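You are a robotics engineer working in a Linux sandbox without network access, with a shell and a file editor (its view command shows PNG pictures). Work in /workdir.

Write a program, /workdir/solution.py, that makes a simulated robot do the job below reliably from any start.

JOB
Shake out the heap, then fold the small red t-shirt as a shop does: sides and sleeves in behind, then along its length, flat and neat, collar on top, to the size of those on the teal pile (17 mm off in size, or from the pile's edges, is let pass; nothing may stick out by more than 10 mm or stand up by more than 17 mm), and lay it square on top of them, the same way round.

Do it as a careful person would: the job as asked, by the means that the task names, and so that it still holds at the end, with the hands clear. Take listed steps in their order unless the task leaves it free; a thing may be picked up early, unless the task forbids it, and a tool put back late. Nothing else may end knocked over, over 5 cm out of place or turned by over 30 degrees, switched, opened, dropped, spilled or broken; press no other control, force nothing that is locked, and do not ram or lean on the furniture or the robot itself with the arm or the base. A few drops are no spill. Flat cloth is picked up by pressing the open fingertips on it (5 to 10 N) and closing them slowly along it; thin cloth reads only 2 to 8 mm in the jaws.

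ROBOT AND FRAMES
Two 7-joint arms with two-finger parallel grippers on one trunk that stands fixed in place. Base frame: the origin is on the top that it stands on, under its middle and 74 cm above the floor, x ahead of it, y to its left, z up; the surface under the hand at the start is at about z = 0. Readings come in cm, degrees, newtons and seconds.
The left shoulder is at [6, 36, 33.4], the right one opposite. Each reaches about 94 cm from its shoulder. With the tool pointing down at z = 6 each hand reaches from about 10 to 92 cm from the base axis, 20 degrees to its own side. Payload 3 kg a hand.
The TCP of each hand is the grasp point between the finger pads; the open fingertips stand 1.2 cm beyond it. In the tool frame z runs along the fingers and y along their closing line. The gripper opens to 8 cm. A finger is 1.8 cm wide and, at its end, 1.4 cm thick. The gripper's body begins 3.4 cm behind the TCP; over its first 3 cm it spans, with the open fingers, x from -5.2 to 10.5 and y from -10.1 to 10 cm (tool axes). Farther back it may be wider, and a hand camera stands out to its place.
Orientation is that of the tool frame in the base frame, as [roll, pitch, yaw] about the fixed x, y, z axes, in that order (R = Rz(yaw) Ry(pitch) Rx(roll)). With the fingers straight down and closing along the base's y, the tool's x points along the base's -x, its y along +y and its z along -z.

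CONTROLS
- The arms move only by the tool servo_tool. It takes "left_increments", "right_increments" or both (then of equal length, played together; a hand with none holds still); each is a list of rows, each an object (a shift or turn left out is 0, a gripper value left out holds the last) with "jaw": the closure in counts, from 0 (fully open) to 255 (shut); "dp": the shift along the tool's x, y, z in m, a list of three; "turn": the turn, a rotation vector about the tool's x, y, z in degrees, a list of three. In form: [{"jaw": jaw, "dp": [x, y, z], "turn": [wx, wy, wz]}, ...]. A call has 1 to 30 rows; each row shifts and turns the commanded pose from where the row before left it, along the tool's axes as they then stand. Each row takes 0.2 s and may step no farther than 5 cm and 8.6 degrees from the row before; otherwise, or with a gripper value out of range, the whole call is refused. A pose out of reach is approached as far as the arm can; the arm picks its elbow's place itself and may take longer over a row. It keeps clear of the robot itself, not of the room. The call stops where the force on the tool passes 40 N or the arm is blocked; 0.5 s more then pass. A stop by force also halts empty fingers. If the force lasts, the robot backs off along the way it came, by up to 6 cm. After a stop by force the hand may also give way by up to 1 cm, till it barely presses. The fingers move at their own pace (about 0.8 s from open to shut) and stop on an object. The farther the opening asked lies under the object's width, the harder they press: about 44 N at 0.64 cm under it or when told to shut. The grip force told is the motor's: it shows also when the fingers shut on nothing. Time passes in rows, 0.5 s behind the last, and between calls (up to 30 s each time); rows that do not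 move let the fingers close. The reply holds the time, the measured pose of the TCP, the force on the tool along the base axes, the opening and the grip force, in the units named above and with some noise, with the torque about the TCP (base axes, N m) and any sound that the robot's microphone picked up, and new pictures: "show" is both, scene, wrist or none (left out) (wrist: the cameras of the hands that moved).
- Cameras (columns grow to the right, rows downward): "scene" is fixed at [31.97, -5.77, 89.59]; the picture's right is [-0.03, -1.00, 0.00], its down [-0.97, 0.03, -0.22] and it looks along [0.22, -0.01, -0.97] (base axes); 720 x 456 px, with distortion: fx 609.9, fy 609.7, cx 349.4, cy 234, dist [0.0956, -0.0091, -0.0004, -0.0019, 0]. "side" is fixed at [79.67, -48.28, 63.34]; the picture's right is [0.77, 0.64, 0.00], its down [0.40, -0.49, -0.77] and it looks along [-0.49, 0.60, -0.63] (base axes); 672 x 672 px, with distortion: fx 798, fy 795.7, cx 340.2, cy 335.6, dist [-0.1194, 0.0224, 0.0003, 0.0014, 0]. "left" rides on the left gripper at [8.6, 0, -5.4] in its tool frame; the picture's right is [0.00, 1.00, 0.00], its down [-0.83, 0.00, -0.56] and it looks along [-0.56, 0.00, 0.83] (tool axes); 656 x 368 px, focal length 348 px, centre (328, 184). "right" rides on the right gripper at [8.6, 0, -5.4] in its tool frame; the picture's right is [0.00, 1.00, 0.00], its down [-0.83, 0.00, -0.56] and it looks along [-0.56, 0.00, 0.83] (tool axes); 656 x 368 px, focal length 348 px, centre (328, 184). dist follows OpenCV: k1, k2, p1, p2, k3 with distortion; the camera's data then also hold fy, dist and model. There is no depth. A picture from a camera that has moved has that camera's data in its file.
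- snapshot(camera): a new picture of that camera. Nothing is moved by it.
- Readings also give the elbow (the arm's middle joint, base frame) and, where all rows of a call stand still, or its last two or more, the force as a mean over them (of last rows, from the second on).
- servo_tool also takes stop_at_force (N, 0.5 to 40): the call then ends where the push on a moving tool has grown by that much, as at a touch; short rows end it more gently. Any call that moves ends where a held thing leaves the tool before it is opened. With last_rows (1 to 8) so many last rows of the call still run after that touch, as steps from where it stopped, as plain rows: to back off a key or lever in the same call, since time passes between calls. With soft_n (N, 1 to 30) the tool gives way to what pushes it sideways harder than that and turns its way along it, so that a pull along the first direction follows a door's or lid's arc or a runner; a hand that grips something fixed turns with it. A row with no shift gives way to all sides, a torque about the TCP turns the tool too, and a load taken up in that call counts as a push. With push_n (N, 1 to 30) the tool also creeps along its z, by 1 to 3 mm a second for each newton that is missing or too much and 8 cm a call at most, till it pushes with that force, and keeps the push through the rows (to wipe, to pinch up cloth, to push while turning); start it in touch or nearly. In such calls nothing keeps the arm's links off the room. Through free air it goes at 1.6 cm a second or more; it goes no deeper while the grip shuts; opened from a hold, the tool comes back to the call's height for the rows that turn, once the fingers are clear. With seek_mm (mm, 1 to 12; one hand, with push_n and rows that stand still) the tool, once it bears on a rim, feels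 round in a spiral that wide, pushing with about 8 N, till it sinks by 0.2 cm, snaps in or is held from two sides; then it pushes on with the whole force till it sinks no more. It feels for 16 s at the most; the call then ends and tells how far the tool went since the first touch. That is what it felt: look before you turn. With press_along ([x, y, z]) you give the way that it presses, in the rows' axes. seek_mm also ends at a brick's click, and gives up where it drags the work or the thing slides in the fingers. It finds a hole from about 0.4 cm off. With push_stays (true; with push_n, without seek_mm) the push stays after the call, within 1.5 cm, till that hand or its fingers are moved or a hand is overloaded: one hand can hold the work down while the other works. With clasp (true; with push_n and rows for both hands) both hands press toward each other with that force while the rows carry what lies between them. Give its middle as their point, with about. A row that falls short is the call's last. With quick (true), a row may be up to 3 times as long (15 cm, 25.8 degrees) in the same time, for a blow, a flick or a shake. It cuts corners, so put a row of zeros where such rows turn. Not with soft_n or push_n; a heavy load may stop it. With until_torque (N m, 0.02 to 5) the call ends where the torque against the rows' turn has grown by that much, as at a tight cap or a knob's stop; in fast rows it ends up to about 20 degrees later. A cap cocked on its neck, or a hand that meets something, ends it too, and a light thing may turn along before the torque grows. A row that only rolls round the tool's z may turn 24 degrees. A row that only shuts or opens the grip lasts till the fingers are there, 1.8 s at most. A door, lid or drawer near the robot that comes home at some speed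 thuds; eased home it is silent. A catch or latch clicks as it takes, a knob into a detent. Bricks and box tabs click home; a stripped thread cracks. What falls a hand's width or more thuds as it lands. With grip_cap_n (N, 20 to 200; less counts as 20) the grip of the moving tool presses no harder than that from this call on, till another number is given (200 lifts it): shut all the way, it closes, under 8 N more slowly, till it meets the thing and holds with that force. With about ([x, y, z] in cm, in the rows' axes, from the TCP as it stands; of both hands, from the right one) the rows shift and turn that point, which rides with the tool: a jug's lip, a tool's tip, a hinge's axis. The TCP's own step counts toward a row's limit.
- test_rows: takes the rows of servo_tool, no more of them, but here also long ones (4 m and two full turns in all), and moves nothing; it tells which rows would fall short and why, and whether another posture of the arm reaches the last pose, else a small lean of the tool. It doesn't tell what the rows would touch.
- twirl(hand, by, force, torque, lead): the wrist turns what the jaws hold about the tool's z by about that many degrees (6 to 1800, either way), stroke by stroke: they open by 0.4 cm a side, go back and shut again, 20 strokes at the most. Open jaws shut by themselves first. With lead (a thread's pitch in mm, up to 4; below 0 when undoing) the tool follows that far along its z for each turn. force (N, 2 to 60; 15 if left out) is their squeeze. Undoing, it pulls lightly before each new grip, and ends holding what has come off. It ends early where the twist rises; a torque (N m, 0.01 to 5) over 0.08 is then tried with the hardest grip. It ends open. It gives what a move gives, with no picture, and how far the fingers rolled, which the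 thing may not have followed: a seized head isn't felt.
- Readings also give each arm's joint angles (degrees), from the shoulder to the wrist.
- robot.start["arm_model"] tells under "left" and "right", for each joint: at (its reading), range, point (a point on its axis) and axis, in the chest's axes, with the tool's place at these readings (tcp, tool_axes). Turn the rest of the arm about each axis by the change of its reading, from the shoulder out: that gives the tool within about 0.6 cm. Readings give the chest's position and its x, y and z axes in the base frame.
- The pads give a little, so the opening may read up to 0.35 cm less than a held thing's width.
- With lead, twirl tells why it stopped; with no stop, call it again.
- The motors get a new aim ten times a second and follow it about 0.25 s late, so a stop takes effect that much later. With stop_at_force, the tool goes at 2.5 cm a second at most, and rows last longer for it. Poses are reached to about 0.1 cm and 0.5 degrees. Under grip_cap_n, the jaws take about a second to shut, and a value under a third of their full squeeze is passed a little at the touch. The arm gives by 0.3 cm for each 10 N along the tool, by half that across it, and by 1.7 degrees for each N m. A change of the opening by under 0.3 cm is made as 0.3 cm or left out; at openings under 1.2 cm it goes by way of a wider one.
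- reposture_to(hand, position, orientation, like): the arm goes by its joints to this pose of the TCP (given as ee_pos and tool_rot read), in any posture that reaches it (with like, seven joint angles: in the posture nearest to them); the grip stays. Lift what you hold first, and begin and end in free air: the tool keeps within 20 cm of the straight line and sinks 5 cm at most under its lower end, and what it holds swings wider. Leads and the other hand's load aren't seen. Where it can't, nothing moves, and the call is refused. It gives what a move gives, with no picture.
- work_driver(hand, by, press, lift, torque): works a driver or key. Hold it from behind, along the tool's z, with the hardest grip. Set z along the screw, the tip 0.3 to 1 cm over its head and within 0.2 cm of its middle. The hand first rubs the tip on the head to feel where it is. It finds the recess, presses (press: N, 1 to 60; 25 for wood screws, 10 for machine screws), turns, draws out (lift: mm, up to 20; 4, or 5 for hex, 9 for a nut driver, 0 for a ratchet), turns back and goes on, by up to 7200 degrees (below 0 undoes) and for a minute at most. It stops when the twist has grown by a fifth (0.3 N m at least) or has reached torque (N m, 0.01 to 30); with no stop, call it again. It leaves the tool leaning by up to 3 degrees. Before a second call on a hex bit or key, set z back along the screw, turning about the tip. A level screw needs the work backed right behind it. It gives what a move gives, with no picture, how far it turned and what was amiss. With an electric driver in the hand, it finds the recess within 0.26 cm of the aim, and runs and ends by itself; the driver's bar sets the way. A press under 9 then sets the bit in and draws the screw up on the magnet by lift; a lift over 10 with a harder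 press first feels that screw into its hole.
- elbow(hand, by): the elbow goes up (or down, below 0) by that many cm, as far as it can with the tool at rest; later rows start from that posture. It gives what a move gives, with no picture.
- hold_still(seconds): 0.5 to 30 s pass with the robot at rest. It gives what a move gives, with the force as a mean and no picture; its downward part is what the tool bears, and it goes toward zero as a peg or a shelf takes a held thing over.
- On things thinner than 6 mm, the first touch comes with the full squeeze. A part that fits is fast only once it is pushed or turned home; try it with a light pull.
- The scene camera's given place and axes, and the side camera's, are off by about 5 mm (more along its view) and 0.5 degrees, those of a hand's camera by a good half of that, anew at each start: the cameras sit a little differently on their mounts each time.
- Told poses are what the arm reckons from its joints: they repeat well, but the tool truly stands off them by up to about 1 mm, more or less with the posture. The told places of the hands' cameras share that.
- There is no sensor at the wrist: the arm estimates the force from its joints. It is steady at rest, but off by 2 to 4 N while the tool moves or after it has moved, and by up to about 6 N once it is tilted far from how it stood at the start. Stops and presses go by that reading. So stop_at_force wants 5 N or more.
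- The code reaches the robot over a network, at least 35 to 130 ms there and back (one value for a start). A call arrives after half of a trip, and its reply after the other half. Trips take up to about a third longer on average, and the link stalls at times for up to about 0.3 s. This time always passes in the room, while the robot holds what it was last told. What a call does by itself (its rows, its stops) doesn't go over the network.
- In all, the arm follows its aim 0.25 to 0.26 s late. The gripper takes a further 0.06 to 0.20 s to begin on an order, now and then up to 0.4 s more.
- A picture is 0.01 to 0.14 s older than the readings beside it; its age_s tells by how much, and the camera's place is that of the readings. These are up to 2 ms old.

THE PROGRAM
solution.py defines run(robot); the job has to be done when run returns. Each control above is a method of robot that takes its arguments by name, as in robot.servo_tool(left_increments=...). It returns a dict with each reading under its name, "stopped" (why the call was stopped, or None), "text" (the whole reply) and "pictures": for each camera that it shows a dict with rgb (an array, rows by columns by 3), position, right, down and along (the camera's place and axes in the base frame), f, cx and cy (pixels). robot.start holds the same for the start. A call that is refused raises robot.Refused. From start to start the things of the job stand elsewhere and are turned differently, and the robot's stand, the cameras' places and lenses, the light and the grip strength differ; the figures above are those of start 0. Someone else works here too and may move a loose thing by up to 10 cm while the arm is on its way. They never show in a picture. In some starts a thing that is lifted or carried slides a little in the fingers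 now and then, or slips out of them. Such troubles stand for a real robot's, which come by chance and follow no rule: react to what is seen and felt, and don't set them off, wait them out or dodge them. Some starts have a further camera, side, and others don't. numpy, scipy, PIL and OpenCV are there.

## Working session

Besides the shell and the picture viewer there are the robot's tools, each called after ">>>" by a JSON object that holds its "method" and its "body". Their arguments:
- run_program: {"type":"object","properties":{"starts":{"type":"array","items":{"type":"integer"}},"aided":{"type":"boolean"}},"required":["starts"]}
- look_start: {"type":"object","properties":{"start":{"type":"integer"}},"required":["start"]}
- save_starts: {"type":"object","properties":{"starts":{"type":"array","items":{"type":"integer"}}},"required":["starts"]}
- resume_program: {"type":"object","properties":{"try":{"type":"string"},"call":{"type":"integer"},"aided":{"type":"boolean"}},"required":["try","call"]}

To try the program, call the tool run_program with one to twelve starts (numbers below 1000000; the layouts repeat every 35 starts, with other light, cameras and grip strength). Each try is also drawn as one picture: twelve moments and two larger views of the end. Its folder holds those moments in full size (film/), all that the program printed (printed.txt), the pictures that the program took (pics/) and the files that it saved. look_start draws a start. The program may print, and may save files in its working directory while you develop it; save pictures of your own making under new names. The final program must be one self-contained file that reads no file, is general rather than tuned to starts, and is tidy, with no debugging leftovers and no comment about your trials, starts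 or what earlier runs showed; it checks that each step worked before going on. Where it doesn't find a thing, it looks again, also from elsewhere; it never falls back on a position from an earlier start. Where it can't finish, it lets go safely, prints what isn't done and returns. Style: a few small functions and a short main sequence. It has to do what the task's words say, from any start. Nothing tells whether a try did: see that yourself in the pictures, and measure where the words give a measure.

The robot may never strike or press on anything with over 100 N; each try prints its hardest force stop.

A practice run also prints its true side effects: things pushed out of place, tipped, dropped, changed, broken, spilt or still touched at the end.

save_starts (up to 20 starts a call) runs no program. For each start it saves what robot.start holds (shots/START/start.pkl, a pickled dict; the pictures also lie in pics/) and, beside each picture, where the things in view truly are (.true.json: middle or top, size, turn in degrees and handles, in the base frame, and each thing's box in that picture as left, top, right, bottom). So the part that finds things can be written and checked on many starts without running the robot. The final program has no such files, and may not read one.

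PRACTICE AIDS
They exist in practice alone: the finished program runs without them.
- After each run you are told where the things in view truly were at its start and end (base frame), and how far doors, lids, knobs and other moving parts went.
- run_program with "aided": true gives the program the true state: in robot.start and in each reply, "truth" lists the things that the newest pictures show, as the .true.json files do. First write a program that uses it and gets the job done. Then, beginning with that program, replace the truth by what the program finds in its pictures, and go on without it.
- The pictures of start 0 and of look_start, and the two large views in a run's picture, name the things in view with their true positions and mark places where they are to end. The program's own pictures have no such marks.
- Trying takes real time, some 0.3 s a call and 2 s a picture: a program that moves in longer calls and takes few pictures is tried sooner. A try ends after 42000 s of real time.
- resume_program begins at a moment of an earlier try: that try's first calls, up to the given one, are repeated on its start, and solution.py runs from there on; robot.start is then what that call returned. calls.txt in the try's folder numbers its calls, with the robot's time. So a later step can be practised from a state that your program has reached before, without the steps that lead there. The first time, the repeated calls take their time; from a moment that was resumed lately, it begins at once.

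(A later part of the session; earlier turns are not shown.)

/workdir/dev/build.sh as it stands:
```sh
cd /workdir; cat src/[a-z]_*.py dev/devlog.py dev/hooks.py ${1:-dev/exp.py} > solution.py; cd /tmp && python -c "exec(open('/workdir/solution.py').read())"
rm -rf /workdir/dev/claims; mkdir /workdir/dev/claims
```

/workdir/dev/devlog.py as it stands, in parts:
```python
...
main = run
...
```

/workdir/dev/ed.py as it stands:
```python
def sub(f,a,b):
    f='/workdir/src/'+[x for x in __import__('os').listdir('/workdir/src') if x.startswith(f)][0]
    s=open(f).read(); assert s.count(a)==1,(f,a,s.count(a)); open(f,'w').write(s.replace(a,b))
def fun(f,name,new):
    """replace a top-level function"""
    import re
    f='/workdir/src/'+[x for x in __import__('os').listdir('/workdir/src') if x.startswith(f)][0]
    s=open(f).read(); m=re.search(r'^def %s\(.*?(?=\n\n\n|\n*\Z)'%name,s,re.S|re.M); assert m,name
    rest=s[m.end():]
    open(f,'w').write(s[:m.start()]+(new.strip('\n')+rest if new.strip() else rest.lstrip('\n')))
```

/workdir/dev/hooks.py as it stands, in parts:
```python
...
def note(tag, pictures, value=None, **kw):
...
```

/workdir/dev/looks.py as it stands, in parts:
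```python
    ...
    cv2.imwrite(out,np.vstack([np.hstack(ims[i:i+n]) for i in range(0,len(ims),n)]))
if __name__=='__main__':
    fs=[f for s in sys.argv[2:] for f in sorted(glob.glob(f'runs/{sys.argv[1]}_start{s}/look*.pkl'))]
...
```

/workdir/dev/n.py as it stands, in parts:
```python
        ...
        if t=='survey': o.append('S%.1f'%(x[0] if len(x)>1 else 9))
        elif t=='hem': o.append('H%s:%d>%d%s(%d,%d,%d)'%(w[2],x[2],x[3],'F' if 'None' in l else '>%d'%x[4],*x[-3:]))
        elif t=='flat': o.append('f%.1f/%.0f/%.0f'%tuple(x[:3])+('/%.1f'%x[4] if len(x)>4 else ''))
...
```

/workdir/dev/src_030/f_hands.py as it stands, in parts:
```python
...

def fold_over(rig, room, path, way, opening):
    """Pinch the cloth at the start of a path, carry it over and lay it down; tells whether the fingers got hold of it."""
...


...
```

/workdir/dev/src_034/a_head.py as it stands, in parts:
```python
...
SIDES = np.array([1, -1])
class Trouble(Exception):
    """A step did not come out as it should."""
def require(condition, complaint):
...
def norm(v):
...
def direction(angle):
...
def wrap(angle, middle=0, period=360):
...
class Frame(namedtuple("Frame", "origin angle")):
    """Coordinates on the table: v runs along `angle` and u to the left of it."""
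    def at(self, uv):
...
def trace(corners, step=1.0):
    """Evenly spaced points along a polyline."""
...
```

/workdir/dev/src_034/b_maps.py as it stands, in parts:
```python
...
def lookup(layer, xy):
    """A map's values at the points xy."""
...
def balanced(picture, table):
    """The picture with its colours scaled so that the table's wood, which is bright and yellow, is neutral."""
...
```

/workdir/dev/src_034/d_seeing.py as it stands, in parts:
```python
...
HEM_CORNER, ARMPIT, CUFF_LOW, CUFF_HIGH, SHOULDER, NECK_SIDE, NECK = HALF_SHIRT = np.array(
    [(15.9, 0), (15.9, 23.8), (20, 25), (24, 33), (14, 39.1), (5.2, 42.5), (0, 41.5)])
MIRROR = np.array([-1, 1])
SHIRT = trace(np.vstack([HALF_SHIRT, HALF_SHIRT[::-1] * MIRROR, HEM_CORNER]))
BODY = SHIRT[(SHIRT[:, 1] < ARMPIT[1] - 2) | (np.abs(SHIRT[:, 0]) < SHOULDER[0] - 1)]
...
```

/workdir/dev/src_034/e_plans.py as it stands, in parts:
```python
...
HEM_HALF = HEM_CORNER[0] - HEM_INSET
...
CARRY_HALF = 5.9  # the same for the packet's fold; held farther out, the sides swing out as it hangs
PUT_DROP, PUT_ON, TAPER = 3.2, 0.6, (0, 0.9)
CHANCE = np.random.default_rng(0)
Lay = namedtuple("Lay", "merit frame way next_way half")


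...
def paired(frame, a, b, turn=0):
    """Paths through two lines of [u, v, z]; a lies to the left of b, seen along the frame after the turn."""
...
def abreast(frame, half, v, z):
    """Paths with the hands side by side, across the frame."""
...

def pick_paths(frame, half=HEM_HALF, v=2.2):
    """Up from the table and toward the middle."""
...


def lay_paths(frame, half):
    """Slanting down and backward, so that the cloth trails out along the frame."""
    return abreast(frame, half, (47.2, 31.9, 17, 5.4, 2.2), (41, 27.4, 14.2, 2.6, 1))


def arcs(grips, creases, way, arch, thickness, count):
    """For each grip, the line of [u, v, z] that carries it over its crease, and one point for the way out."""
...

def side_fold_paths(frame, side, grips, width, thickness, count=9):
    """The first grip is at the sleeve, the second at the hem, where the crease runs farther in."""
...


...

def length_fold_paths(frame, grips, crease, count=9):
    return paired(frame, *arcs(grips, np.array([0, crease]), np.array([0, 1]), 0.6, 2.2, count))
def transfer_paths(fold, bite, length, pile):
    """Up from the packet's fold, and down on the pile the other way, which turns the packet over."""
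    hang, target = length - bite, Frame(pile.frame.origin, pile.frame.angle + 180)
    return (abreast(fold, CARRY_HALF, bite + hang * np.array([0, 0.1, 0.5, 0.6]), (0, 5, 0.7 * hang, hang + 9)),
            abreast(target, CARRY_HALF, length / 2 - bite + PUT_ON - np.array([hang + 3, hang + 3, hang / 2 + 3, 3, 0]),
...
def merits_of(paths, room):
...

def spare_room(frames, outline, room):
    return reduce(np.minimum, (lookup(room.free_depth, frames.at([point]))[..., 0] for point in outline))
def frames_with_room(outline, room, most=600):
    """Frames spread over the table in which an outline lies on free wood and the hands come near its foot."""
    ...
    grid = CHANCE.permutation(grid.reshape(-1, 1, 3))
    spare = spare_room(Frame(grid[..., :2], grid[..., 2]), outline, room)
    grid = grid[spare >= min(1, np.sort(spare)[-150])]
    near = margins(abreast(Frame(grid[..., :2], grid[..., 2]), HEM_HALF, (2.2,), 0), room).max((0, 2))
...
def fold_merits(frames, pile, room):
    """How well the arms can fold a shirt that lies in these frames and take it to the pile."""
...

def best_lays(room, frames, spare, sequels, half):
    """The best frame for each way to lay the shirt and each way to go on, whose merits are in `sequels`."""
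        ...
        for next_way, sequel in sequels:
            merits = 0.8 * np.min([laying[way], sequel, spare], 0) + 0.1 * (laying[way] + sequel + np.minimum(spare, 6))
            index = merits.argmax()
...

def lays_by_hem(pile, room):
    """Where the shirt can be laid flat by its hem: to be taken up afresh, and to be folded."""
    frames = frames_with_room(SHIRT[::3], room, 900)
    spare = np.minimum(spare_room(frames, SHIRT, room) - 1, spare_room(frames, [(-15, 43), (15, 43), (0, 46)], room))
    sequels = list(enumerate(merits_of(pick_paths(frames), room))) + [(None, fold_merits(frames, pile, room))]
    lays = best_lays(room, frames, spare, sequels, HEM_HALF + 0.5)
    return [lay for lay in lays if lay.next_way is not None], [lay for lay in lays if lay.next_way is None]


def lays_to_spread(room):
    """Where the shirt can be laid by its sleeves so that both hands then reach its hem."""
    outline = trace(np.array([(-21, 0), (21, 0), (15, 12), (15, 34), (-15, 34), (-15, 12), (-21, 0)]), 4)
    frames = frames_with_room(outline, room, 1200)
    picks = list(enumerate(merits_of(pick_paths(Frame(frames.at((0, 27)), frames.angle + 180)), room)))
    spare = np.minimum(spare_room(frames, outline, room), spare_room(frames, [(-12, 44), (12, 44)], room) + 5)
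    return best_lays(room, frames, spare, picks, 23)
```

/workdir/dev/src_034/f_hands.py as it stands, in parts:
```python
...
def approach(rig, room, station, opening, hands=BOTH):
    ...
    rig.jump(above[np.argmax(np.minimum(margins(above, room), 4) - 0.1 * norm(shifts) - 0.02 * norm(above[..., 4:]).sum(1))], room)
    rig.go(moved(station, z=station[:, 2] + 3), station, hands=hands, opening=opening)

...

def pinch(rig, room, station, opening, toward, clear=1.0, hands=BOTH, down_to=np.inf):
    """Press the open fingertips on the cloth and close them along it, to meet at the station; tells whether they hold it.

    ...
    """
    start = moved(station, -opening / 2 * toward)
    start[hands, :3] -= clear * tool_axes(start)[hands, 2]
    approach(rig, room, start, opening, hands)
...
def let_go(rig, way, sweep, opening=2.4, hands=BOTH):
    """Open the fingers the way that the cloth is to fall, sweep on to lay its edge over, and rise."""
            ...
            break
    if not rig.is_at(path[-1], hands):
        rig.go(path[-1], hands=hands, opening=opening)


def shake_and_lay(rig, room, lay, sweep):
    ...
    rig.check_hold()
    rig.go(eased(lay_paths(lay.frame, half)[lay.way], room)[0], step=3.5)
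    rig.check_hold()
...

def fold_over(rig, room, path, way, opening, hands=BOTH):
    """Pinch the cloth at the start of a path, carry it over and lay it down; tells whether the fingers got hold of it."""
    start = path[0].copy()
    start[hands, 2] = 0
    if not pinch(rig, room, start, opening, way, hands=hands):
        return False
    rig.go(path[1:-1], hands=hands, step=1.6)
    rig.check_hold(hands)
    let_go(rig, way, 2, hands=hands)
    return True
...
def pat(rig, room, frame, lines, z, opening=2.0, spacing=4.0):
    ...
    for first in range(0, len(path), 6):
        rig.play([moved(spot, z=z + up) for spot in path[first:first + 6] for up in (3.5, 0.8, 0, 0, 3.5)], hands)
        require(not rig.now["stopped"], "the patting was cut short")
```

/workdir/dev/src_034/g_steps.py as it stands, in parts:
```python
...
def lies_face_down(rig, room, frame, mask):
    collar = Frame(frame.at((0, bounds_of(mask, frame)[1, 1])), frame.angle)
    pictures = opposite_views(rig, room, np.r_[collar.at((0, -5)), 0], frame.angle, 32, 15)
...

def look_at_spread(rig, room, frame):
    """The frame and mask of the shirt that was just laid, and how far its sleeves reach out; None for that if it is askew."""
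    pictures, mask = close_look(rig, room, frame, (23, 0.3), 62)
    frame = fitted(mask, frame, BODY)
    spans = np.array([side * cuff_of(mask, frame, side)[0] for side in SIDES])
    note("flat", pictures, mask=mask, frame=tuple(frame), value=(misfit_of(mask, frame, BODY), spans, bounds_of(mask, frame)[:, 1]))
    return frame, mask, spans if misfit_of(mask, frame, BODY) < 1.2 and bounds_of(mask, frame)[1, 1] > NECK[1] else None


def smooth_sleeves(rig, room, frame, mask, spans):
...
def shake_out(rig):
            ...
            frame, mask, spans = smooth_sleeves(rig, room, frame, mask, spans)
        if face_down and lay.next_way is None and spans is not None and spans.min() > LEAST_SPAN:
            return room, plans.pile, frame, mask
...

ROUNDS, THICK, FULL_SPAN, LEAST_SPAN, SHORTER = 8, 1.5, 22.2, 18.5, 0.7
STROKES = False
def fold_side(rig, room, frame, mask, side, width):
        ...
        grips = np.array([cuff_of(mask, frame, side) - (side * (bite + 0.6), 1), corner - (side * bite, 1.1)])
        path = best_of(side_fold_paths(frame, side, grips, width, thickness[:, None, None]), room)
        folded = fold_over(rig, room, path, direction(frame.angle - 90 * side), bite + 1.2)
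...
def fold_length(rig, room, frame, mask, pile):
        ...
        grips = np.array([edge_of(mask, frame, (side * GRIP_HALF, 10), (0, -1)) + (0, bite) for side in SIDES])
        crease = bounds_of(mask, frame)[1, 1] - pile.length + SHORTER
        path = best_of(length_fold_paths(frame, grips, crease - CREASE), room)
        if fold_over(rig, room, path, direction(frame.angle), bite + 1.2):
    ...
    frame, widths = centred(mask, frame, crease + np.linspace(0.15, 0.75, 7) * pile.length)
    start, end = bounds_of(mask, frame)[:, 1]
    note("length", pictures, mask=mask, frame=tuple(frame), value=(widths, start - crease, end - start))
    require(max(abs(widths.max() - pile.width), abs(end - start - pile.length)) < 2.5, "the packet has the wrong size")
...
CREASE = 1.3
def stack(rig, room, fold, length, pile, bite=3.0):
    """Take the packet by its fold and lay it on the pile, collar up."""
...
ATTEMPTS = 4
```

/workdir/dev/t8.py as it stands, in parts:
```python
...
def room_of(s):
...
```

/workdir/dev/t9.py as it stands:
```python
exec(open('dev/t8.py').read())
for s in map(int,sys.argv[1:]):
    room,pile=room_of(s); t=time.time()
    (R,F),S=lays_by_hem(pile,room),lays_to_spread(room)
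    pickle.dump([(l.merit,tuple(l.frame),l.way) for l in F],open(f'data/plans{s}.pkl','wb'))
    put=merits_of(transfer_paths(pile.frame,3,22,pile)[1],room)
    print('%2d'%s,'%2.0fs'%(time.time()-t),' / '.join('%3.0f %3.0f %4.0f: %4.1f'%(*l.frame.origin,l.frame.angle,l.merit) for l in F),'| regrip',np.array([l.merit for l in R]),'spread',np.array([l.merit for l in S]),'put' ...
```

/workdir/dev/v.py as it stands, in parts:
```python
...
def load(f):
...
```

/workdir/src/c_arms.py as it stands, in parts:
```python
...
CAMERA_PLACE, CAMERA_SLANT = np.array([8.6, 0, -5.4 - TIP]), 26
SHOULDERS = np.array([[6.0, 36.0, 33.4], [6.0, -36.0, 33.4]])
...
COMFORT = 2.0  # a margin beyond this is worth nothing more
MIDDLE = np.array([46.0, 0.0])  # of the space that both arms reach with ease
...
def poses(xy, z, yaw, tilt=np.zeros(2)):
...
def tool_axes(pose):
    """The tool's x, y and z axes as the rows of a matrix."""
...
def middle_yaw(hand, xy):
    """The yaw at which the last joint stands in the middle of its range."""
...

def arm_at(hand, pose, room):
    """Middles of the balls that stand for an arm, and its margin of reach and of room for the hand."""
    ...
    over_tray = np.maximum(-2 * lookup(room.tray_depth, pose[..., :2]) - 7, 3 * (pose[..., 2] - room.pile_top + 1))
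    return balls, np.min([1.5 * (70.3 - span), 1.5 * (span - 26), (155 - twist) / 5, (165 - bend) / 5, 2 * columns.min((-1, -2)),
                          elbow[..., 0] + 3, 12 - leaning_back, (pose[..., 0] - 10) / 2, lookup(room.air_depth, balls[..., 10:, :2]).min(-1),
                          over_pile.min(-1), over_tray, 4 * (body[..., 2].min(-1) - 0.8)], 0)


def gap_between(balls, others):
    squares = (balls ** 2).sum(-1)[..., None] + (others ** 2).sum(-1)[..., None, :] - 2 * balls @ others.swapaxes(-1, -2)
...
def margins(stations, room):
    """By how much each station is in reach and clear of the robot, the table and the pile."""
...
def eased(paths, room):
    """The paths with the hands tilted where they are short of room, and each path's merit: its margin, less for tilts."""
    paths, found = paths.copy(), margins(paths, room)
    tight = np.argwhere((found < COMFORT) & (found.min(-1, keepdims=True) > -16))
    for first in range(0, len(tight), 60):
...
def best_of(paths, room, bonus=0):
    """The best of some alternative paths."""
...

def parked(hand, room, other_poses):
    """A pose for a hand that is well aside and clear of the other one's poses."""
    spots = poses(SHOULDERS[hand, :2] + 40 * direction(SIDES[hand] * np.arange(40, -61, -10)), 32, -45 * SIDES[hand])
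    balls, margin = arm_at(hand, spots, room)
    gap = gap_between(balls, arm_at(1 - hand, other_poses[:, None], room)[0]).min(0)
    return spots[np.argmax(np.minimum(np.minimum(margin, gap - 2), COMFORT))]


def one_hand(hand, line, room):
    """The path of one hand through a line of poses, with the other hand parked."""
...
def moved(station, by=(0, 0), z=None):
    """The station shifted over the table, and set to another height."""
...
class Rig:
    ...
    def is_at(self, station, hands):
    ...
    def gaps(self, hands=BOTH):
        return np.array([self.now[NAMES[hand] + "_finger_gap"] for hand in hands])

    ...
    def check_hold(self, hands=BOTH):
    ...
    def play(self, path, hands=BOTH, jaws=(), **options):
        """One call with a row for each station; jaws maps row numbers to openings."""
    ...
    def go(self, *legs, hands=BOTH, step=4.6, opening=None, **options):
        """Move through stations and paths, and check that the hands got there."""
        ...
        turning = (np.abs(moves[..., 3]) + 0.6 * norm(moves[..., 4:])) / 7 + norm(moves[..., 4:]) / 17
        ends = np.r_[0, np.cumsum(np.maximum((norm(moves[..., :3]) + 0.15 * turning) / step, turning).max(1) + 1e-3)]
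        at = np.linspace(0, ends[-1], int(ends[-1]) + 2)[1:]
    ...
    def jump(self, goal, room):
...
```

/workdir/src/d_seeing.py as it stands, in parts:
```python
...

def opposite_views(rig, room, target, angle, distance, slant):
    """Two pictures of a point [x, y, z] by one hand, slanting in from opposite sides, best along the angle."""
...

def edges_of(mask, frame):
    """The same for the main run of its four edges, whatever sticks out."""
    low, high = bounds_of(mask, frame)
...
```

```bash
cd /workdir && cat > /tmp/ed2.py <<'EOF'
exec(open('/workdir/dev/ed.py').read())
fun('c','parked','''def parked(hand, room, other_poses):
    """A pose for a hand that is well aside and clear of the other one's poses."""
    spots = np.concatenate([reach * direction(SIDES[hand] * np.arange(40, -61, -10)) for reach in (40, 30, 55)])
    spots = poses(SHOULDERS[hand, :2] + spots, 32, -45 * SIDES[hand])
    balls, margin = arm_at(hand, spots, room)
    gap = gap_between(balls, arm_at(1 - hand, other_poses[:, None], room)[0]).min(0)
    return spots[np.argmax(np.minimum(np.minimum(margin, gap / 2 - 1), COMFORT))]
''')
fun('d','opposite_views','''def view_options(room, target, angle, distance, slant):
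    """For each way to look at a point [x, y, z] from two opposite sides: its merit, the hand and its two stations."""
    for hand, off, less, aside in product(BOTH, (0, 20, -20, 45, -45, 70, -70, 90), (0, 5, 10), (0, 8, -8)):
        yaws, lean = wrap(angle + off, middle_yaw(hand, target[:2]) - 90, 180) + np.array([0, 180]), slant - less
        pose = poses(target, target[2] + distance * np.cos(np.radians(lean)), yaws, (lean - CAMERA_SLANT) * direction(yaws))
        pose[:, :2] -= distance * np.sin(np.radians(lean)) * direction(yaws) + aside * direction(yaws[0] + 90)
        pose[:, :3] -= CAMERA_PLACE @ tool_axes(pose)
        path = one_hand(hand, pose, room)
        cost = abs(off) / 60 + less / 5 + abs(aside) / 6 + 0.01 * norm(target - SHOULDERS[hand])
        yield min(2 * margins(path, room).min(), 4) - cost, hand, path


def opposite_views(rig, room, target, angle, distance, slant):
    """Two pictures of a point by one hand, slanting in from opposite sides, best along the angle."""
    for merit, hand, path in sorted(view_options(room, target, angle, distance, slant), key=lambda option: -option[0])[:24:6]:
        with suppress(Trouble):
            pictures = []
            for station in sorted(best_of([path], room) if margins(path, room).min() < 0 else path,
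                                  key=lambda station: abs(station - rig.station())[hand, 3]):
                rig.jump(station, room)
                pictures.append(balanced(rig.picture(hand), room.table))
            return pictures
    raise Trouble("the cameras get no view of the work")
''')
fun('e','pick_paths','''def pick_paths(frame, half=HEM_HALF, v=0.6):
    """Up from the table and toward the middle."""
    paths = abreast(frame, half, v, np.array([0, 18, 40]))
    paths[..., :2] += np.array([0, 0.3, 0.7])[:, None, None] * (MIDDLE - paths[..., :2].mean(-2, keepdims=True))
    return paths
''')
fun('e','lay_paths','''def lay_paths(frame, half):
    """Slanting down and backward, so that the cloth trails out along the frame, and one station for the way out."""
    return abreast(frame, half, (47.2, 31.9, 17, 5.4, 2.2, -1), (41, 27.4, 14.2, 2.6, 1, 8))
''')
fun('e','arcs','''def arcs(grips, creases, way, arch, thickness, count, opening=3.5):
    """For each grip, the line of [u, v, z] from where the open fingers are set down, over its crease, and out again."""
    turn = np.linspace(0, np.pi, count)[:, None]
    reach = ((creases - grips) @ way)[:, None, None]
    lines = np.concatenate([grips[:, None] + way * reach * (1 - np.cos(turn)), thickness + arch * reach * np.sin(turn)], -1)
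    lines[:, 0] = np.c_[grips - opening / 2 * way, (0, 0)]
    return np.concatenate([lines, lines[:, -1:] + np.r_[4 * way, 5]], 1)
''')
fun('e','side_fold_paths','''def side_fold_paths(frame, side, grips, width, thickness, *details):
    """The first grip is at the sleeve, the second at the hem, where the crease runs farther in."""
    creases = side * np.array([[width / 2 + TAPER[0], 0], [width / 2 - TAPER[1], 0]])
    return paired(frame, *arcs(grips, creases, np.array([-side, 0]), 0.75, thickness, *details), -90)
''')
fun('e','length_fold_paths','''def length_fold_paths(frame, grips, crease, *details):
    return paired(frame, *arcs(grips, np.array([0, crease]), np.array([0, 1]), 0.6, 2.2, *details))
''')
sub('e',"bite + hang * np.array([0, 0.1, 0.5, 0.6]), (0, 5,","np.r_[bite / 2 - 0.75, bite + hang * np.array([0.1, 0.5, 0.6])], (0, 5,")
sub('e',"PUT_DROP, PUT_ON, TAPER = 3.2, 0.6, (0, 0.9)","PUT_DROP, PUT_ON, TAPER = 3.2, 0.6, (0.1, 0.9)")
fun('e','spare_room','''def spare_room(frames, outline, depth):
    return reduce(np.minimum, (lookup(depth, frames.at([point]))[..., 0] for point in outline))
''')
sub('e',"spare = spare_room(Frame(grid[..., :2], grid[..., 2]), outline, room)\n    grid = grid[spare >= min(1, np.sort(spare)[-150])]",
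 "spare = spare_room(Frame(grid[..., :2], grid[..., 2]), outline, np.minimum(room.free_depth, room.table_depth))\n    grid = grid[spare >= min(0.5, np.sort(spare)[-150])]")
sub('e',"""    frames = frames_with_room(SHIRT[::3], room, 900)
    spare = np.minimum(spare_room(frames, SHIRT, room) - 1, spare_room(frames, [(-15, 43), (15, 43), (0, 46)], room))
""","""    outline = np.minimum(SHIRT, SHOULDER[1])  # the collar may stand out over the table's edge
    frames = frames_with_room(outline[::3], room, 900)
    spare = np.min([spare_room(frames, SHIRT * (1, 1.05), room.free_depth) - 1, spare_room(frames, outline, room.table_depth),
                    spare_room(frames, SHIRT, room.table_depth) / 3 + 1.7], 0)
""")
sub('e',"""    spare = np.minimum(spare_room(frames, outline, room), spare_room(frames, [(-12, 44), (12, 44)], room) + 5)
""","""    depth = np.minimum(room.free_depth, room.table_depth + 1)
    spare = np.minimum(spare_room(frames, outline, depth), spare_room(frames, [(-12, 44), (12, 44)], depth) / 2 + 4)
""")
sub('e',"0.1 * (laying[way] + sequel + np.minimum(spare, 6))","0.1 * (laying[way] + sequel + np.minimum(spare, 4))")
# hands
sub('f',"    rig.go(moved(station, z=station[:, 2] + 3), station, hands=hands, opening=opening)",
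"""    path = [moved(station, z=station[:, 2] + up) for up in (6, 0)]
    rig.go(*path, hands=hands, opening=opening, step=np.array([4.6, 0.9 if lookup(room.tray_depth, station[hands, :2]).max() > -22 else 2]))""")
sub('c',"(norm(moves[..., :3]) + 0.15 * turning) / step, turning)","(norm(moves[..., :3]) + 0.15 * turning) / np.reshape(step, (-1, 1)), turning)")
sub('f','''def pinch(rig, room, station, opening, toward, clear=1.0, hands=BOTH, down_to=np.inf):
    """Press the open fingertips on the cloth and close them along it, to meet at the station; tells whether they hold it.''',
'''def pinch(rig, room, station, opening, toward, clear=1.0, hands=BOTH, down_to=np.inf):
    """Press the open fingertips on the cloth at a station and close them along it; tells whether they hold it.''')
sub('f',"    start = moved(station, -opening / 2 * toward)\n","    start = station.copy()\n")
sub('f',"""    if not rig.is_at(path[-1], hands):
        rig.go(path[-1], hands=hands, opening=opening)""","""    if not rig.is_at(path[-1], hands):
        with suppress(Trouble):
            rig.go(path[-1], hands=hands, opening=opening)
    require(rig.gaps(hands).min() > opening - 0.5, "the fingers do not open")""")
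sub('f',"rig.go(eased(lay_paths(lay.frame, half)[lay.way], room)[0], step=3.5)","rig.go(eased(lay_paths(lay.frame, half)[lay.way, :-1], room)[0], step=3.5)")
sub('f',"""    start = path[0].copy()
    start[hands, 2] = 0
    if not pinch(rig, room, start, opening, way, hands=hands):
        return False
    rig.go(path[1:-1], hands=hands, step=1.6)
    rig.check_hold(hands)
    let_go(rig, way, 2, hands=hands)""","""    if not pinch(rig, room, path[0], opening, way):
        return False
    rig.go(path[1:-1], step=1.6)
    rig.check_hold()
    let_go(rig, way, 2)""")
sub('f',"def fold_over(rig, room, path, way, opening, hands=BOTH):","def fold_over(rig, room, path, way, opening):")
sub('f',"""        rig.play([moved(spot, z=z + up) for spot in path[first:first + 6]""","""        rig.go(moved(rig.station(), z=z + 3.5), moved(path[first], z=z + 3.5), hands=hands)
        rig.play([moved(spot, z=z + up) for spot in path[first:first + 6]""")
# steps
sub('g',"thickness[:, None, None]), room)","thickness[:, None, None], 9, bite + 1.2), room)")
sub('g',"grips, crease - CREASE), room)","grips, crease - CREASE, 9, bite + 1.2), room)")
sub('g',"collar = Frame(frame.at((0, bounds_of(mask, frame)[1, 1])), frame.angle)","collar = Frame(frame.at((0, collar_of(mask, frame, room))), frame.angle)")
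fun('g','look_at_spread','''def look_at_spread(rig, room, frame):
    """The frame and mask of the shirt that was just laid, and how far its sleeves reach out; None for that if it is askew."""
    pictures, mask = close_look(rig, room, frame, (23, 0.3), 62)
    outline = BODY[lookup(room.table_depth, frame.at(BODY)) > 1]
    frame = fitted(mask, frame, outline)
    spans = np.array([side * cuff_of(mask, frame, side)[0] for side in SIDES])
    note("flat", pictures, mask=mask, frame=tuple(frame), value=(misfit_of(mask, frame, outline), spans, bounds_of(mask, frame)[:, 1]))
    return frame, mask, spans if misfit_of(mask, frame, outline) < 1.2 and collar_of(mask, frame, room) > NECK[1] else None
''')
sub('d','''def edges_of(mask, frame):''','''def collar_of(mask, frame, room):
    """How far along the frame the collar's tips lie; beyond the table's edge the mask does not show them."""
    seen = lookup(room.table_depth, frame.at([NECK_SIDE, NECK_SIDE * MIRROR])).max() > 1
    return max(bounds_of(mask, frame)[1, 1], 0 if seen else NECK_SIDE[1] + 0.4)


def edges_of(mask, frame):''')
sub('d','"""The same for the main run of its four edges, whatever sticks out."""','"""The least and the greatest [u, v] of the main run of a mask\'s four edges, whatever sticks out."""')
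sub('g',"crease = bounds_of(mask, frame)[1, 1] - pile.length + SHORTER","crease = collar_of(mask, frame, room) - pile.length + SHORTER")
sub('g',"    start, end = bounds_of(mask, frame)[:, 1]\n","    start, end = bounds_of(mask, frame)[0, 1], collar_of(mask, frame, room)\n")
sub('g',"22.2, 18.5, 0.7","22.2, 18.5, 1.0")
EOF
python /tmp/ed2.py; grep -h "NOTE flat" runs/03[34]*/log.txt | cut -c1-60; (python dev/t9.py 0 1 2 3 4 5 6 7 8 9 10 11 12 14 15 16 > /tmp/t9a.txt &  python dev/t9.py 17 18 19 20 21 22 23 24 25 26 27 28 29 30 31 32 34 > /tmp/t9b.txt; wait); cat /tmp/t9a.txt /tmp/t9b.txt
```

```text
NOTE flat 64 [0.34 [20.1 19] [-0.11 42.52]] top 2.7
NOTE flat 66 [0.5 [24.25 20.75] [-0.21 42.82]] top 2.6
NOTE flat 63 [0.34 [24.1 20.8] [-0.1 43.02]] top 2.2
NOTE flat 65 [0.86 [18.55 24.25] [-0.14 42.63]] top 2.7
NOTE flat 64 [0.86 [23.75 20.75] [-0.24 43.59]] top 2.3
NOTE flat 65 [0.62 [23.15 24.05] [-0.12 43.14]] top 2.1
 0 17s  28   0  -30:  0.3 /  48   5 -100:  0.0 | regrip [ 2.3 -1.6  1.7  2.2] spread [ 1.6  1.6  0.1 -0.4] put [  2.5 -14.6]
 1 17s  25  -2  -20:  2.1 /  45   8 -100:  0.4 | regrip [ 2.8 -1.3  2.5  2.8] spread [1.8 2.4 2.8 1.6] put [  1.  -21.1]
 2 16s  22   0  -30:  0.8 /  42  10 -100: -0.6 | regrip [ 1.8 -1.5  1.6  2.2] spread [ 0.9  1.1 -1.  -1.9] put [  1.3 -18.6]
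 3 16s  32  22  -80:  0.3 /  42  18 -100:  0.2 | regrip [1.9 0.1 1.7 2. ] spread [ 0.3  0.4 -1.7 -2.3] put [-16.5 -31.2]
 4 12s  50 -40   90: -4.5 /  60   5 -120:  0.1 | regrip [ 3.3 -7.2  1.3  3.4] spread [ 1.9  3.   2.7 -3.2] put [-22.3  -0.3]
 5  9s  22   0  -40: -2.3 /  52   0 -120: -4.7 | regrip [ 0.8 -4.8 -2.6 -0.4] spread [ 0.2  1.  -1.4 -5.2] put [  1.3 -15.2]
 6 10s  22   0  -40: -2.3 /  52   2 -110: -2.2 | regrip [ 0.8 -4.2 -0.6  0.7] spread [ 1.3  1.4 -0.6 -2.9] put [  1.6 -15.5]
 7 17s  22   0  -30:  1.4 /  42  12 -100: -0.4 | regrip [ 2.1 -1.   1.7  2.2] spread [ 1.   1.1 -0.1 -0.2] put [  1.3 -19.6]
 8 12s  20   2  -30:  0.0 /  42  10 -100: -1.6 | regrip [ 1.2 -1.7 -0.7  1. ] spread [ 0.8  0.9 -0.9 -1.4] put [  1.4 -15.7]
 9 13s  20   2  -30:  0.1 /  45  12 -110: -1.8 | regrip [ 1.6 -1.7 -0.6  1.1] spread [ 0.7  0.8 -0.4 -0.3] put [  1.2 -18.4]
10 12s  50 -35   90:  0.4 /  58   2 -100:  1.4 | regrip [ 3.1 -3.6  1.9  3.3] spread [ 1.5  3.1  3.3 -2.2] put [-23.9 -12.3]
11 19s  22   0  -30:  1.0 /  45   8 -100:  0.2 | regrip [ 2.  -1.6  1.7  2.2] spread [ 1.8  1.9  0.1 -1.1] put [  1.4 -19.9]
12 19s  22   2  -30:  2.1 /  42  12  -90:  1.5 | regrip [2.3 0.  2.4 3. ] spread [1.5 1.4 1.5 1.4] put [-17.5 -28.4]
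14 14s  25   2  -40:  0.1 /  48   8 -110: -1.8 | regrip [ 1.9 -1.7 -0.7  0.5] spread [ 1.4  1.6 -1.5 -2.2] put [  1.8 -14.4]
15 20s  20   2  -30:  0.2 /  42  15 -100:  1.0 | regrip [ 2.2 -0.2  1.6  1.6] spread [ 0.2  0.1 -1.6 -1.6] put [  1.1 -22.3]
16  9s  35 -20   10: -1.7 /  60   0 -120: -4.2 | regrip [  3.2 -10.2  -1.8   3.4] spread [ 1.7  3.3  3.2 -6.1] put [  0.6 -10.7]
17 17s  30 -28   60:  1.2 /  48   8 -100:  0.6 | regrip [ 2.7 -1.5  1.9  2.4] spread [1.9 1.8 1.4 1.3] put [  1.7 -21.1]
18  9s  32 -22   10: -1.7 /  60  -2 -110: -4.6 | regrip [ 3.2 -9.7 -2.   3.3] spread [ 0.5  3.3  2.9 -8. ] put [-2.6 -7.9]
19  2s  35   5  -10: -10.9 /  72  -2  170: -12.7 | regrip [ -3.4 -14.  -14.3  -0.8] spread [-14.9   0.1   1.4 -13.7] put [  1.3 -14.6]
20  8s  18   2  -30: -1.2 /  42  15 -110: -4.4 | regrip [ 0.3 -2.4 -2.  -0.9] spread [-1.7 -1.4 -2.6 -2.2] put [  1.9 -14.1]
21 11s  20   2  -30:  0.1 /  48   8 -110: -2.0 | regrip [ 1.1 -2.1 -0.7  0.4] spread [ 0.8  0.9 -1.1 -4.2] put [  1.1 -16.6]
22 15s  22   0  -30:  1.3 /  42  10 -100: -0.6 | regrip [ 1.9 -1.5  0.6  1.7] spread [ 1.   1.1 -1.  -2. ] put [  1.5 -18.4]
23 19s  22   2  -30:  2.1 /  45  12 -100: -0.1 | regrip [ 2.1 -1.3  1.4  2.5] spread [0.9 1.6 1.4 1.4] put [ -0.2 -25.2]
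24 12s  25   2  -40: -0.2 /  52   2 -110: -2.2 | regrip [ 1.  -1.9 -0.3  1.2] spread [ 1.5  1.5 -2.3 -2.8] put [  1.6 -15.4]
25 15s  20   2  -30: -0.2 /  40  15 -100: -0.5 | regrip [ 2.1 -1.2  1.1  1.7] spread [-0.5  0.1 -0.2 -0.1] put [  1.2 -25.6]
26 12s  22   0  -30: -0.0 /  48   5 -100: -1.2 | regrip [ 1.  -2.5  1.6  1.9] spread [ 1.6  1.7 -0.7 -2.6] put [  1.7 -14.9]
27 21s  22   5  -30:  1.1 /  45  18 -100:  1.3 | regrip [2.5 1.3 2.2 2.5] spread [0.8 1.  0.  0.2] put [-22.5 -35.3]
28 17s  25  -2  -20:  2.1 /  42  12  -90:  1.4 | regrip [ 3.  -1.1  2.3  3.2] spread [2.  2.8 2.6 1.8] put [  1.9 -20.4]
29 21s  25   0  -30:  2.3 /  42  12  -90:  1.6 | regrip [2.7 0.7 2.3 2.5] spread [1.6 1.5 1.6 1.6] put [-17.9 -29.6]
30  6s  45 -42   90: -5.2 /  20  15  -70: -13.0 | regrip [-1.3 -7.2 -4.7  0.8] spread [-0.2 -0.2  0.5 -8.1] put [  1.7 -15.5]
31 20s  22   2  -30:  1.4 /  45 -18  100:  1.2 | regrip [2.8 1.2 2.2 2.1] spread [ 1.   1.1 -0.1 -0. ] put [  0.9 -30.2]
32 19s  22   0  -30:  1.6 /  45   8 -100:  0.4 | regrip [ 2.1 -0.8  2.4  2.7] spread [1.  0.9 0.1 0.2] put [  1.2 -22.6]
34 20s  22   2  -30:  1.3 /  45  18 -100:  1.4 | regrip [2.5 1.3 1.8 2.6] spread [ 1.3  1.1 -0.9 -0.9] put [  1.2 -30.7]
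```

```bash
cd /workdir && cat > /tmp/ed3.py <<'EOF'
exec(open('/workdir/dev/ed.py').read())
sub('c',"np.min([1.5 * (70.3 - span), 1.5 * (span - 26),","np.min([np.maximum(1.5 * (70.3 - span), 69 - span), 1.5 * (span - 26),")
sub('c',"keepdims=True) > -16))","keepdims=True) > -18))")
fun('e','frames_with_room','''def frames_of(grid):
    return Frame(grid[:, None, :2], grid[:, None, 2])


def places_for(outline, room):
    """Rows of [x, y, angle], spread over the table, where an outline lies on free wood and the hands come near its foot."""
    grid = np.stack(np.meshgrid(np.arange(10, 80, 2.5), np.arange(-60, 60, 2.5), np.arange(-180, 180, 10)), -1)
    grid = CHANCE.permutation(grid.reshape(-1, 3))
    spare = spare_room(frames_of(grid), outline, np.minimum(room.free_depth, room.table_depth))
    grid = grid[spare >= min(0.5, np.sort(spare)[-150])]
    near = margins(abreast(frames_of(grid), HEM_HALF, (2.2,), 0), room).max((0, 2))
    return grid[near >= min(-10, np.sort(near)[-50])][:600]
''')
fun('e','best_lays','''def best_lays(room, outline, half, rate):
    """The best frame for each way to lay the shirt and each way to go on; `rate` gives their spare room and later merits."""
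    grid = places_for(outline, room)
    for scatter in (2, 1, 0.5, 0):
        (spare, sequels), laying = rate(frames_of(grid)), merits_of(lay_paths(frames_of(grid), half), room)[:, None]
        merits = 0.8 * np.minimum(np.minimum(laying, sequels), spare) + 0.1 * (laying + sequels + np.minimum(spare, 4))
        best = grid[merits.argmax(-1)]
        grid = (best + scatter * np.vstack([np.zeros(3), CHANCE.normal(0, (1, 1, 3), (24, 3))])[:, None, None]).reshape(-1, 3)
    return [Lay(merits[index].max(), Frame(best[index][:2], best[index][2]), *index, half) for index in np.ndindex(best.shape[:2])]
''')
fun('e','lays_by_hem','''def lays_by_hem(pile, room):
    """Where the shirt can be laid flat by its hem: to be taken up afresh, and to be folded."""
    outline = np.minimum(SHIRT, SHOULDER[1])  # the collar may stand out over the table's edge

    def rate(frames):
        spare = [spare_room(frames, SHIRT * (1, 1.05), room.free_depth) - 1, spare_room(frames, outline, room.table_depth),
                 spare_room(frames, SHIRT, room.table_depth) / 3 + 1.7]
        return np.min(spare, 0), np.vstack([merits_of(pick_paths(frames), room), fold_merits(frames, pile, room)])

    lays = best_lays(room, outline[::3], HEM_HALF + 0.5, rate)
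    return [lay for lay in lays if lay.next_way != FOLDING], [lay for lay in lays if lay.next_way == FOLDING]
''')
fun('e','lays_to_spread','''def lays_to_spread(room):
    """Where the shirt can be laid by its sleeves so that both hands then reach its hem."""
    outline = trace(np.array([(-21, 0), (21, 0), (15, 12), (15, 34), (-15, 34), (-15, 12), (-21, 0)]), 4)
    depth = np.minimum(room.free_depth, room.table_depth + 1)

    def rate(frames):
        spare = np.minimum(spare_room(frames, outline, depth), spare_room(frames, [(-12, 44), (12, 44)], depth) / 2 + 4)
        return spare, merits_of(pick_paths(Frame(frames.at((0, 27)), frames.angle + 180)), room)

    return best_lays(room, outline, 23, rate)
''')
sub('e','Lay = namedtuple("Lay", "merit frame way next_way half")','Lay = namedtuple("Lay", "merit frame way next_way half")\nFOLDING = 2  # the next way after the last lay; 0 and 1 are the ways to pick up the hem')
sub('g','lay.next_way is None and','lay.next_way == FOLDING and')
EOF
python /tmp/ed3.py; sed -i "s/'F' if 'None' in l else '>%d'%x\[4\]/'F' if 'None' in l or x[4]==2 else '>%d'%x[4]/" dev/n.py; cat > dev/t31.py <<'EOF'
"""t31.py layouts: what limits the fold frame"""
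exec(open('dev/t8.py').read())
src=open('src/c_arms.py').read()
a=src[src.index('def arm_at'):src.index('def gap_between')].replace('def arm_at','def arm_terms').replace('return balls, np.min([','return np.array([').replace('- 0.8)], 0)','- 0.8)])'); exec(a)
T='far near twist bend col elbx lean x air pile tray table'.split()
def why(paths,room,way=None):
    P,M=eased(paths,room); w=M.argmax() if way is None else way; m=margins(P[w],room); k=m.argmin()
    if m[k]>1.9: return '%.1f'%M[w]
    t=np.array([arm_terms(h,P[w,k,h],room) for h in BOTH]); h,j=np.unravel_index(t.argmin(),t.shape)
    return '%.1f(w%d k%d %s)'%(M[w],w,k,'LR'[h]+T[j] if t.min()<m[k]+0.01 else 'gap')
if __name__=='__main__':
  for s in map(int,sys.argv[1:]):
    room,pile=room_of(s)
    for m,fr,w in sorted(pickle.load(open(f'data/plans{s}.pkl','rb')),key=lambda x:-x[0])[:1]:
        f=Frame(*fr); crease=20.5; o=np.minimum(SHIRT,SHOULDER[1])
        print(s,'%.1f'%m,f.origin,round(f.angle),'free %.1f tab %.1f'%(spare_room(f,SHIRT*(1,1.05),room.free_depth)-1,spare_room(f,o,room.table_depth)),'lay',why(lay_paths(f,14.8),room,w),
          'sides',*[why(side_fold_paths(f,side,np.array([(22.5,29.5),(14.5,1.5)])*(side,1),pile.width,1,2),room) for side in SIDES],
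          'len',why(length_fold_paths(f,np.array([(7,2.4),(-7,2.4)]),crease,2),room),'lift',why(transfer_paths(Frame(f.at((0,crease)),f.angle),3,22,pile)[0],room))
EOF
(python dev/t9.py 0 2 3 4 5 6 8 9 14 15 16 > /tmp/t9a.txt &  python dev/t9.py 18 19 20 21 24 25 26 27 29 30 12 > /tmp/t9b.txt; wait); cat /tmp/t9a.txt /tmp/t9b.txt; python dev/t31.py 0 2 3 4 5 6 8 9 14 15 16 18 19 20 21 24 25 26 30
```

```text
 0 22s  24  -0  -35:  0.8 /  47   5 -102:  0.1 | regrip [ 2.6 -0.3  2.4  2.4] spread [1.8 2.1 1.  0.9] put [  2.5 -14.6]
 2 23s  22   1  -31:  1.5 /  46  10 -104: -0.2 | regrip [ 2.2 -0.2  2.   2.3] spread [ 0.8  1.4 -0.6 -0.7] put [  1.3 -15.8]
 3 25s  21  -6   19:  0.6 /  43  18  -97:  0.4 | regrip [2.3 1.  2.2 2.2] spread [ 0.5  0.5 -0.6 -1.6] put [ -3.2 -22.1]
 4 18s  53 -37   92: -2.5 /  61   6 -111:  0.2 | regrip [ 3.3 -4.1  1.8  3.3] spread [ 2.1  3.3  2.9 -1.7] put [-22.3  -0.3]
 5 17s  24  -3  -37:  0.1 /  51   2 -112: -2.5 | regrip [ 2.  -3.2 -0.4 -0. ] spread [ 0.8  1.5 -0.3 -4.8] put [  1.3 -15.2]
 6 19s  25  -3  -38:  0.2 /  50   3 -109: -1.5 | regrip [ 1.8 -2.7  0.5  0.8] spread [ 1.3  1.7  0.3 -1.2] put [  1.6 -15.5]
 8 22s  21  -0  -29:  1.0 /  46  11 -107: -1.0 | regrip [ 1.4 -0.4  0.4  1.6] spread [ 0.9  1.3 -0.2 -0.1] put [  1.4 -15.7]
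 9 22s  21   3  -31:  0.2 /  42  13 -103: -0.4 | regrip [ 1.8 -0.4  0.3  2. ] spread [ 0.9  1.3 -0.2 -0.5] put [  1.2 -15.8]
14 23s  24  -2  -36:  0.5 /  46   7 -103: -1.4 | regrip [ 2.  -0.2  0.2  0.8] spread [ 1.4  1.6  0.3 -1.4] put [  1.8 -14.4]
15 23s  20   2  -27:  1.0 /  42  15  -99:  1.4 | regrip [2.4 1.4 1.9 2.1] spread [ 0.2  0.2 -1.5 -1.4] put [  1.1 -15.8]
16 16s  34 -18   -2:  0.1 /  58  -4 -100: -3.6 | regrip [ 3.3 -6.8  1.3  3.4] spread [ 2.2  3.3  3.4 -4.8] put [  0.6 -10.7]
18 15s  34 -22    1: -0.3 /  58  -4 -100: -3.8 | regrip [ 3.3 -5.9  0.2  3.4] spread [ 1.2  3.3  3.2 -4.9] put [-2.6 -7.9]
19 11s  40 -49   78: -8.4 /  72  -5  155: -12.1 | regrip [ -0.9 -13.  -13.2  -0.5] spread [ -5.5   2.1   1.5 -12.9] put [  1.3 -14.6]
20 19s  17  -0  -26: -0.9 /  46  12 -110: -2.1 | regrip [ 0.5 -1.5 -0.7 -0.5] spread [-0.2  0.2 -1.7 -1.4] put [  1.9 -14.1]
21 21s  20   1  -29:  0.9 /  44  11 -105: -0.8 | regrip [ 1.1 -0.3  0.6  1.2] spread [ 1.1  1.3 -0.9 -2.1] put [  1.1 -15.4]
24 21s  25  -3  -37:  1.5 /  50   4 -107: -1.1 | regrip [ 2.3 -1.5  0.4  1.4] spread [ 1.7  2.  -1.  -2.8] put [  1.6 -15.4]
25 23s  19  -0  -22:  0.3 /  40  15 -101: -0.2 | regrip [ 2.1 -0.6  1.3  2. ] spread [0.2 0.7 0.1 0.1] put [  1.2 -18.4]
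26 20s  24  -2  -34:  1.7 /  47   4 -103: -0.6 | regrip [ 2.2 -1.9  1.8  2.3] spread [ 1.9  1.9 -1.1 -1.3] put [  1.7 -14.9]
27 24s  36  21  -81:  1.0 /  44  16  -95:  1.6 | regrip [3.  1.2 2.2 2.7] spread [1.2 1.5 1.8 1.4] put [ -6.1 -24.8]
29 24s  22   1  -26:  2.3 /  45  17  -95:  1.8 | regrip [3.1 2.7 2.7 2.7] spread [1.8 1.7 1.7 1.8] put [ -2.6 -21.1]
30 15s  44 -41   85: -4.5 /  49  -2 -102: -4.3 | regrip [-0.3 -5.2  0.2  1.1] spread [-0.1  0.   0.8 -3.7] put [  1.7 -15.5]
12 23s  24   4  -32:  2.4 /  43  14  -96:  1.7 | regrip [2.5 2.2 2.6 3. ] spread [2.  1.9 1.9 1.8] put [ -2.1 -20.2]
0 0.8 [23.6 -0.1] -35 free 6.0 tab 8.3 lay 1.6 sides 0.1(w1 k0 Lpile) 0.2(w1 k0 Rnear) len 1.2(w0 k2 gap) lift 1.8
2 1.5 [22.   0.5] -31 free 5.6 tab 4.5 lay 1.1(w0 k0 Lair) sides 1.4(w1 k0 Rpile) 1.5(w1 k0 Rnear) len 1.5(w0 k2 gap) lift 1.9
3 0.6 [20.5 -6.4] 19 free 7.6 tab 3.7 lay 0.3(w0 k0 Rair) sides 0.8(w0 k0 Lpile) 0.8(w0 k0 Rnear) len 0.9(w0 k0 gap) lift 1.5(w0 k2 gap)
4 0.2 [60.9  6.4] -111 free 3.9 tab 6.2 lay 1.9 sides -0.5(w1 k0 Lfar) -0.6(w1 k0 Lpile) len 1.6 lift 1.3(w1 k0 gap)
5 0.1 [24.3 -2.8] -37 free 1.9 tab 6.2 lay 1.8 sides -0.6(w1 k0 Rpile) -0.4(w1 k0 Rtable) len 1.6(w0 k0 gap) lift 1.8
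6 0.2 [24.6 -3.3] -38 free 2.2 tab 6.6 lay 1.4(w0 k5 Rnear) sides -0.0(w1 k0 Rpile) -0.3(w1 k0 Rnear) len 0.5(w0 k1 Lfar) lift 1.6(w0 k1 gap)
8 1.0 [20.5 -0.3] -29 free 5.5 tab 4.9 lay 0.7(w0 k5 Rx) sides 0.8(w1 k0 Rpile) 0.7(w1 k0 Rnear) len 1.2(w0 k2 gap) lift 2.4
9 0.2 [21.1  2.9] -31 free 4.5 tab 3.9 lay -0.0(w0 k0 Lair) sides -0.3(w1 k0 Rpile) -0.1(w1 k0 Rnear) len 1.7 lift 1.3(w0 k2 gap)
14 0.5 [24.3 -1.6] -36 free 7.2 tab 4.0 lay 0.2(w0 k0 Lair) sides 0.4(w1 k0 Rpile) 0.3(w1 k0 Rnear) len 1.5(w0 k0 gap) lift 1.5(w0 k0 gap)
15 1.4 [41.7 14.7] -99 free 6.9 tab 5.5 lay 1.5(w1 k3 Lnear) sides 1.1(w1 k0 Rair) 1.3(w1 k0 gap) len 1.0(w1 k0 Lnear) lift 0.5(w0 k2 gap)
16 0.1 [ 33.5 -18.4] -2 free 1.3 tab 4.3 lay 0.6(w0 k0 Lair) sides -0.3(w1 k0 Lpile) 1.4(w1 k1 gap) len 0.2(w0 k1 Lfar) lift 1.6
18 -0.3 [ 34.  -21.7] 1 free 2.6 tab 4.5 lay 0.2(w0 k0 Lair) sides -0.8(w1 k0 gap) -0.3(w1 k0 Lcol) len -0.7(w0 k1 Lfar) lift 1.2(w0 k3 gap)
19 -8.4 [ 40.1 -49. ] 78 free -7.3 tab 0.1 lay -7.0(w0 k4 Lfar) sides -8.2(w0 k0 Rnear) -8.2(w0 k0 Lfar) len -8.2(w0 k0 Lcol) lift 1.4(w0 k0 gap)
20 -0.9 [17.2 -0.1] -26 free 2.9 tab 3.4 lay -1.2(w0 k0 Lair) sides -0.7(w1 k0 Rpile) -0.8(w1 k0 Lcol) len 0.5(w0 k0 Lnear) lift 1.4(w0 k3 gap)
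21 0.9 [20.4  1. ] -29 free 3.9 tab 4.9 lay 0.6(w0 k5 Rx) sides 1.2(w1 k0 Rpile) 0.6(w1 k0 Rnear) len 1.3(w0 k2 gap) lift 2.2
24 1.5 [25.3 -2.5] -37 free 2.6 tab 7.1 lay 2.4 sides 1.4(w1 k0 Rpile) 1.2(w1 k0 Rnear) len 1.1(w0 k1 Lfar) lift 1.6(w0 k1 gap)
25 0.3 [18.5 -0. ] -22 free 9.1 tab 4.8 lay -0.1(w0 k4 gap) sides 1.5(w1 k0 Rpile) 0.7(w1 k0 Lcol) len 0.7(w0 k0 Lnear) lift 1.6(w0 k0 gap)
26 1.7 [23.9 -1.6] -34 free 1.8 tab 8.3 lay 1.8 sides 1.7(w1 k0 Rpile) 1.4(w1 k0 Rnear) len 1.5(w0 k0 Rnear) lift 1.5(w0 k0 gap)
30 -4.3 [49.2 -1.5] -102 free -1.4 tab 1.5 lay 0.6(w1 k0 Lcol) sides -2.9(w1 k0 Rair) -3.7(w1 k0 Rnear) len -4.3(w1 k0 Ltray) lift 1.9
```

```bash
cd /workdir && cat > dev/e35.py <<'EOF'
def experiment(rig):
    global RIG, ROUNDS, ATTEMPTS
    RIG = rig; ATTEMPTS = 1; ROUNDS = 6
    main(rig.robot)
EOF
sh dev/build.sh dev/e35.py && timeout 550 python dev/fake.py all 2>&1 | tail -8
```

```text
Setback: the shirt is not square on the pile
Not done: the red shirt does not lie neatly folded on the pile.
```

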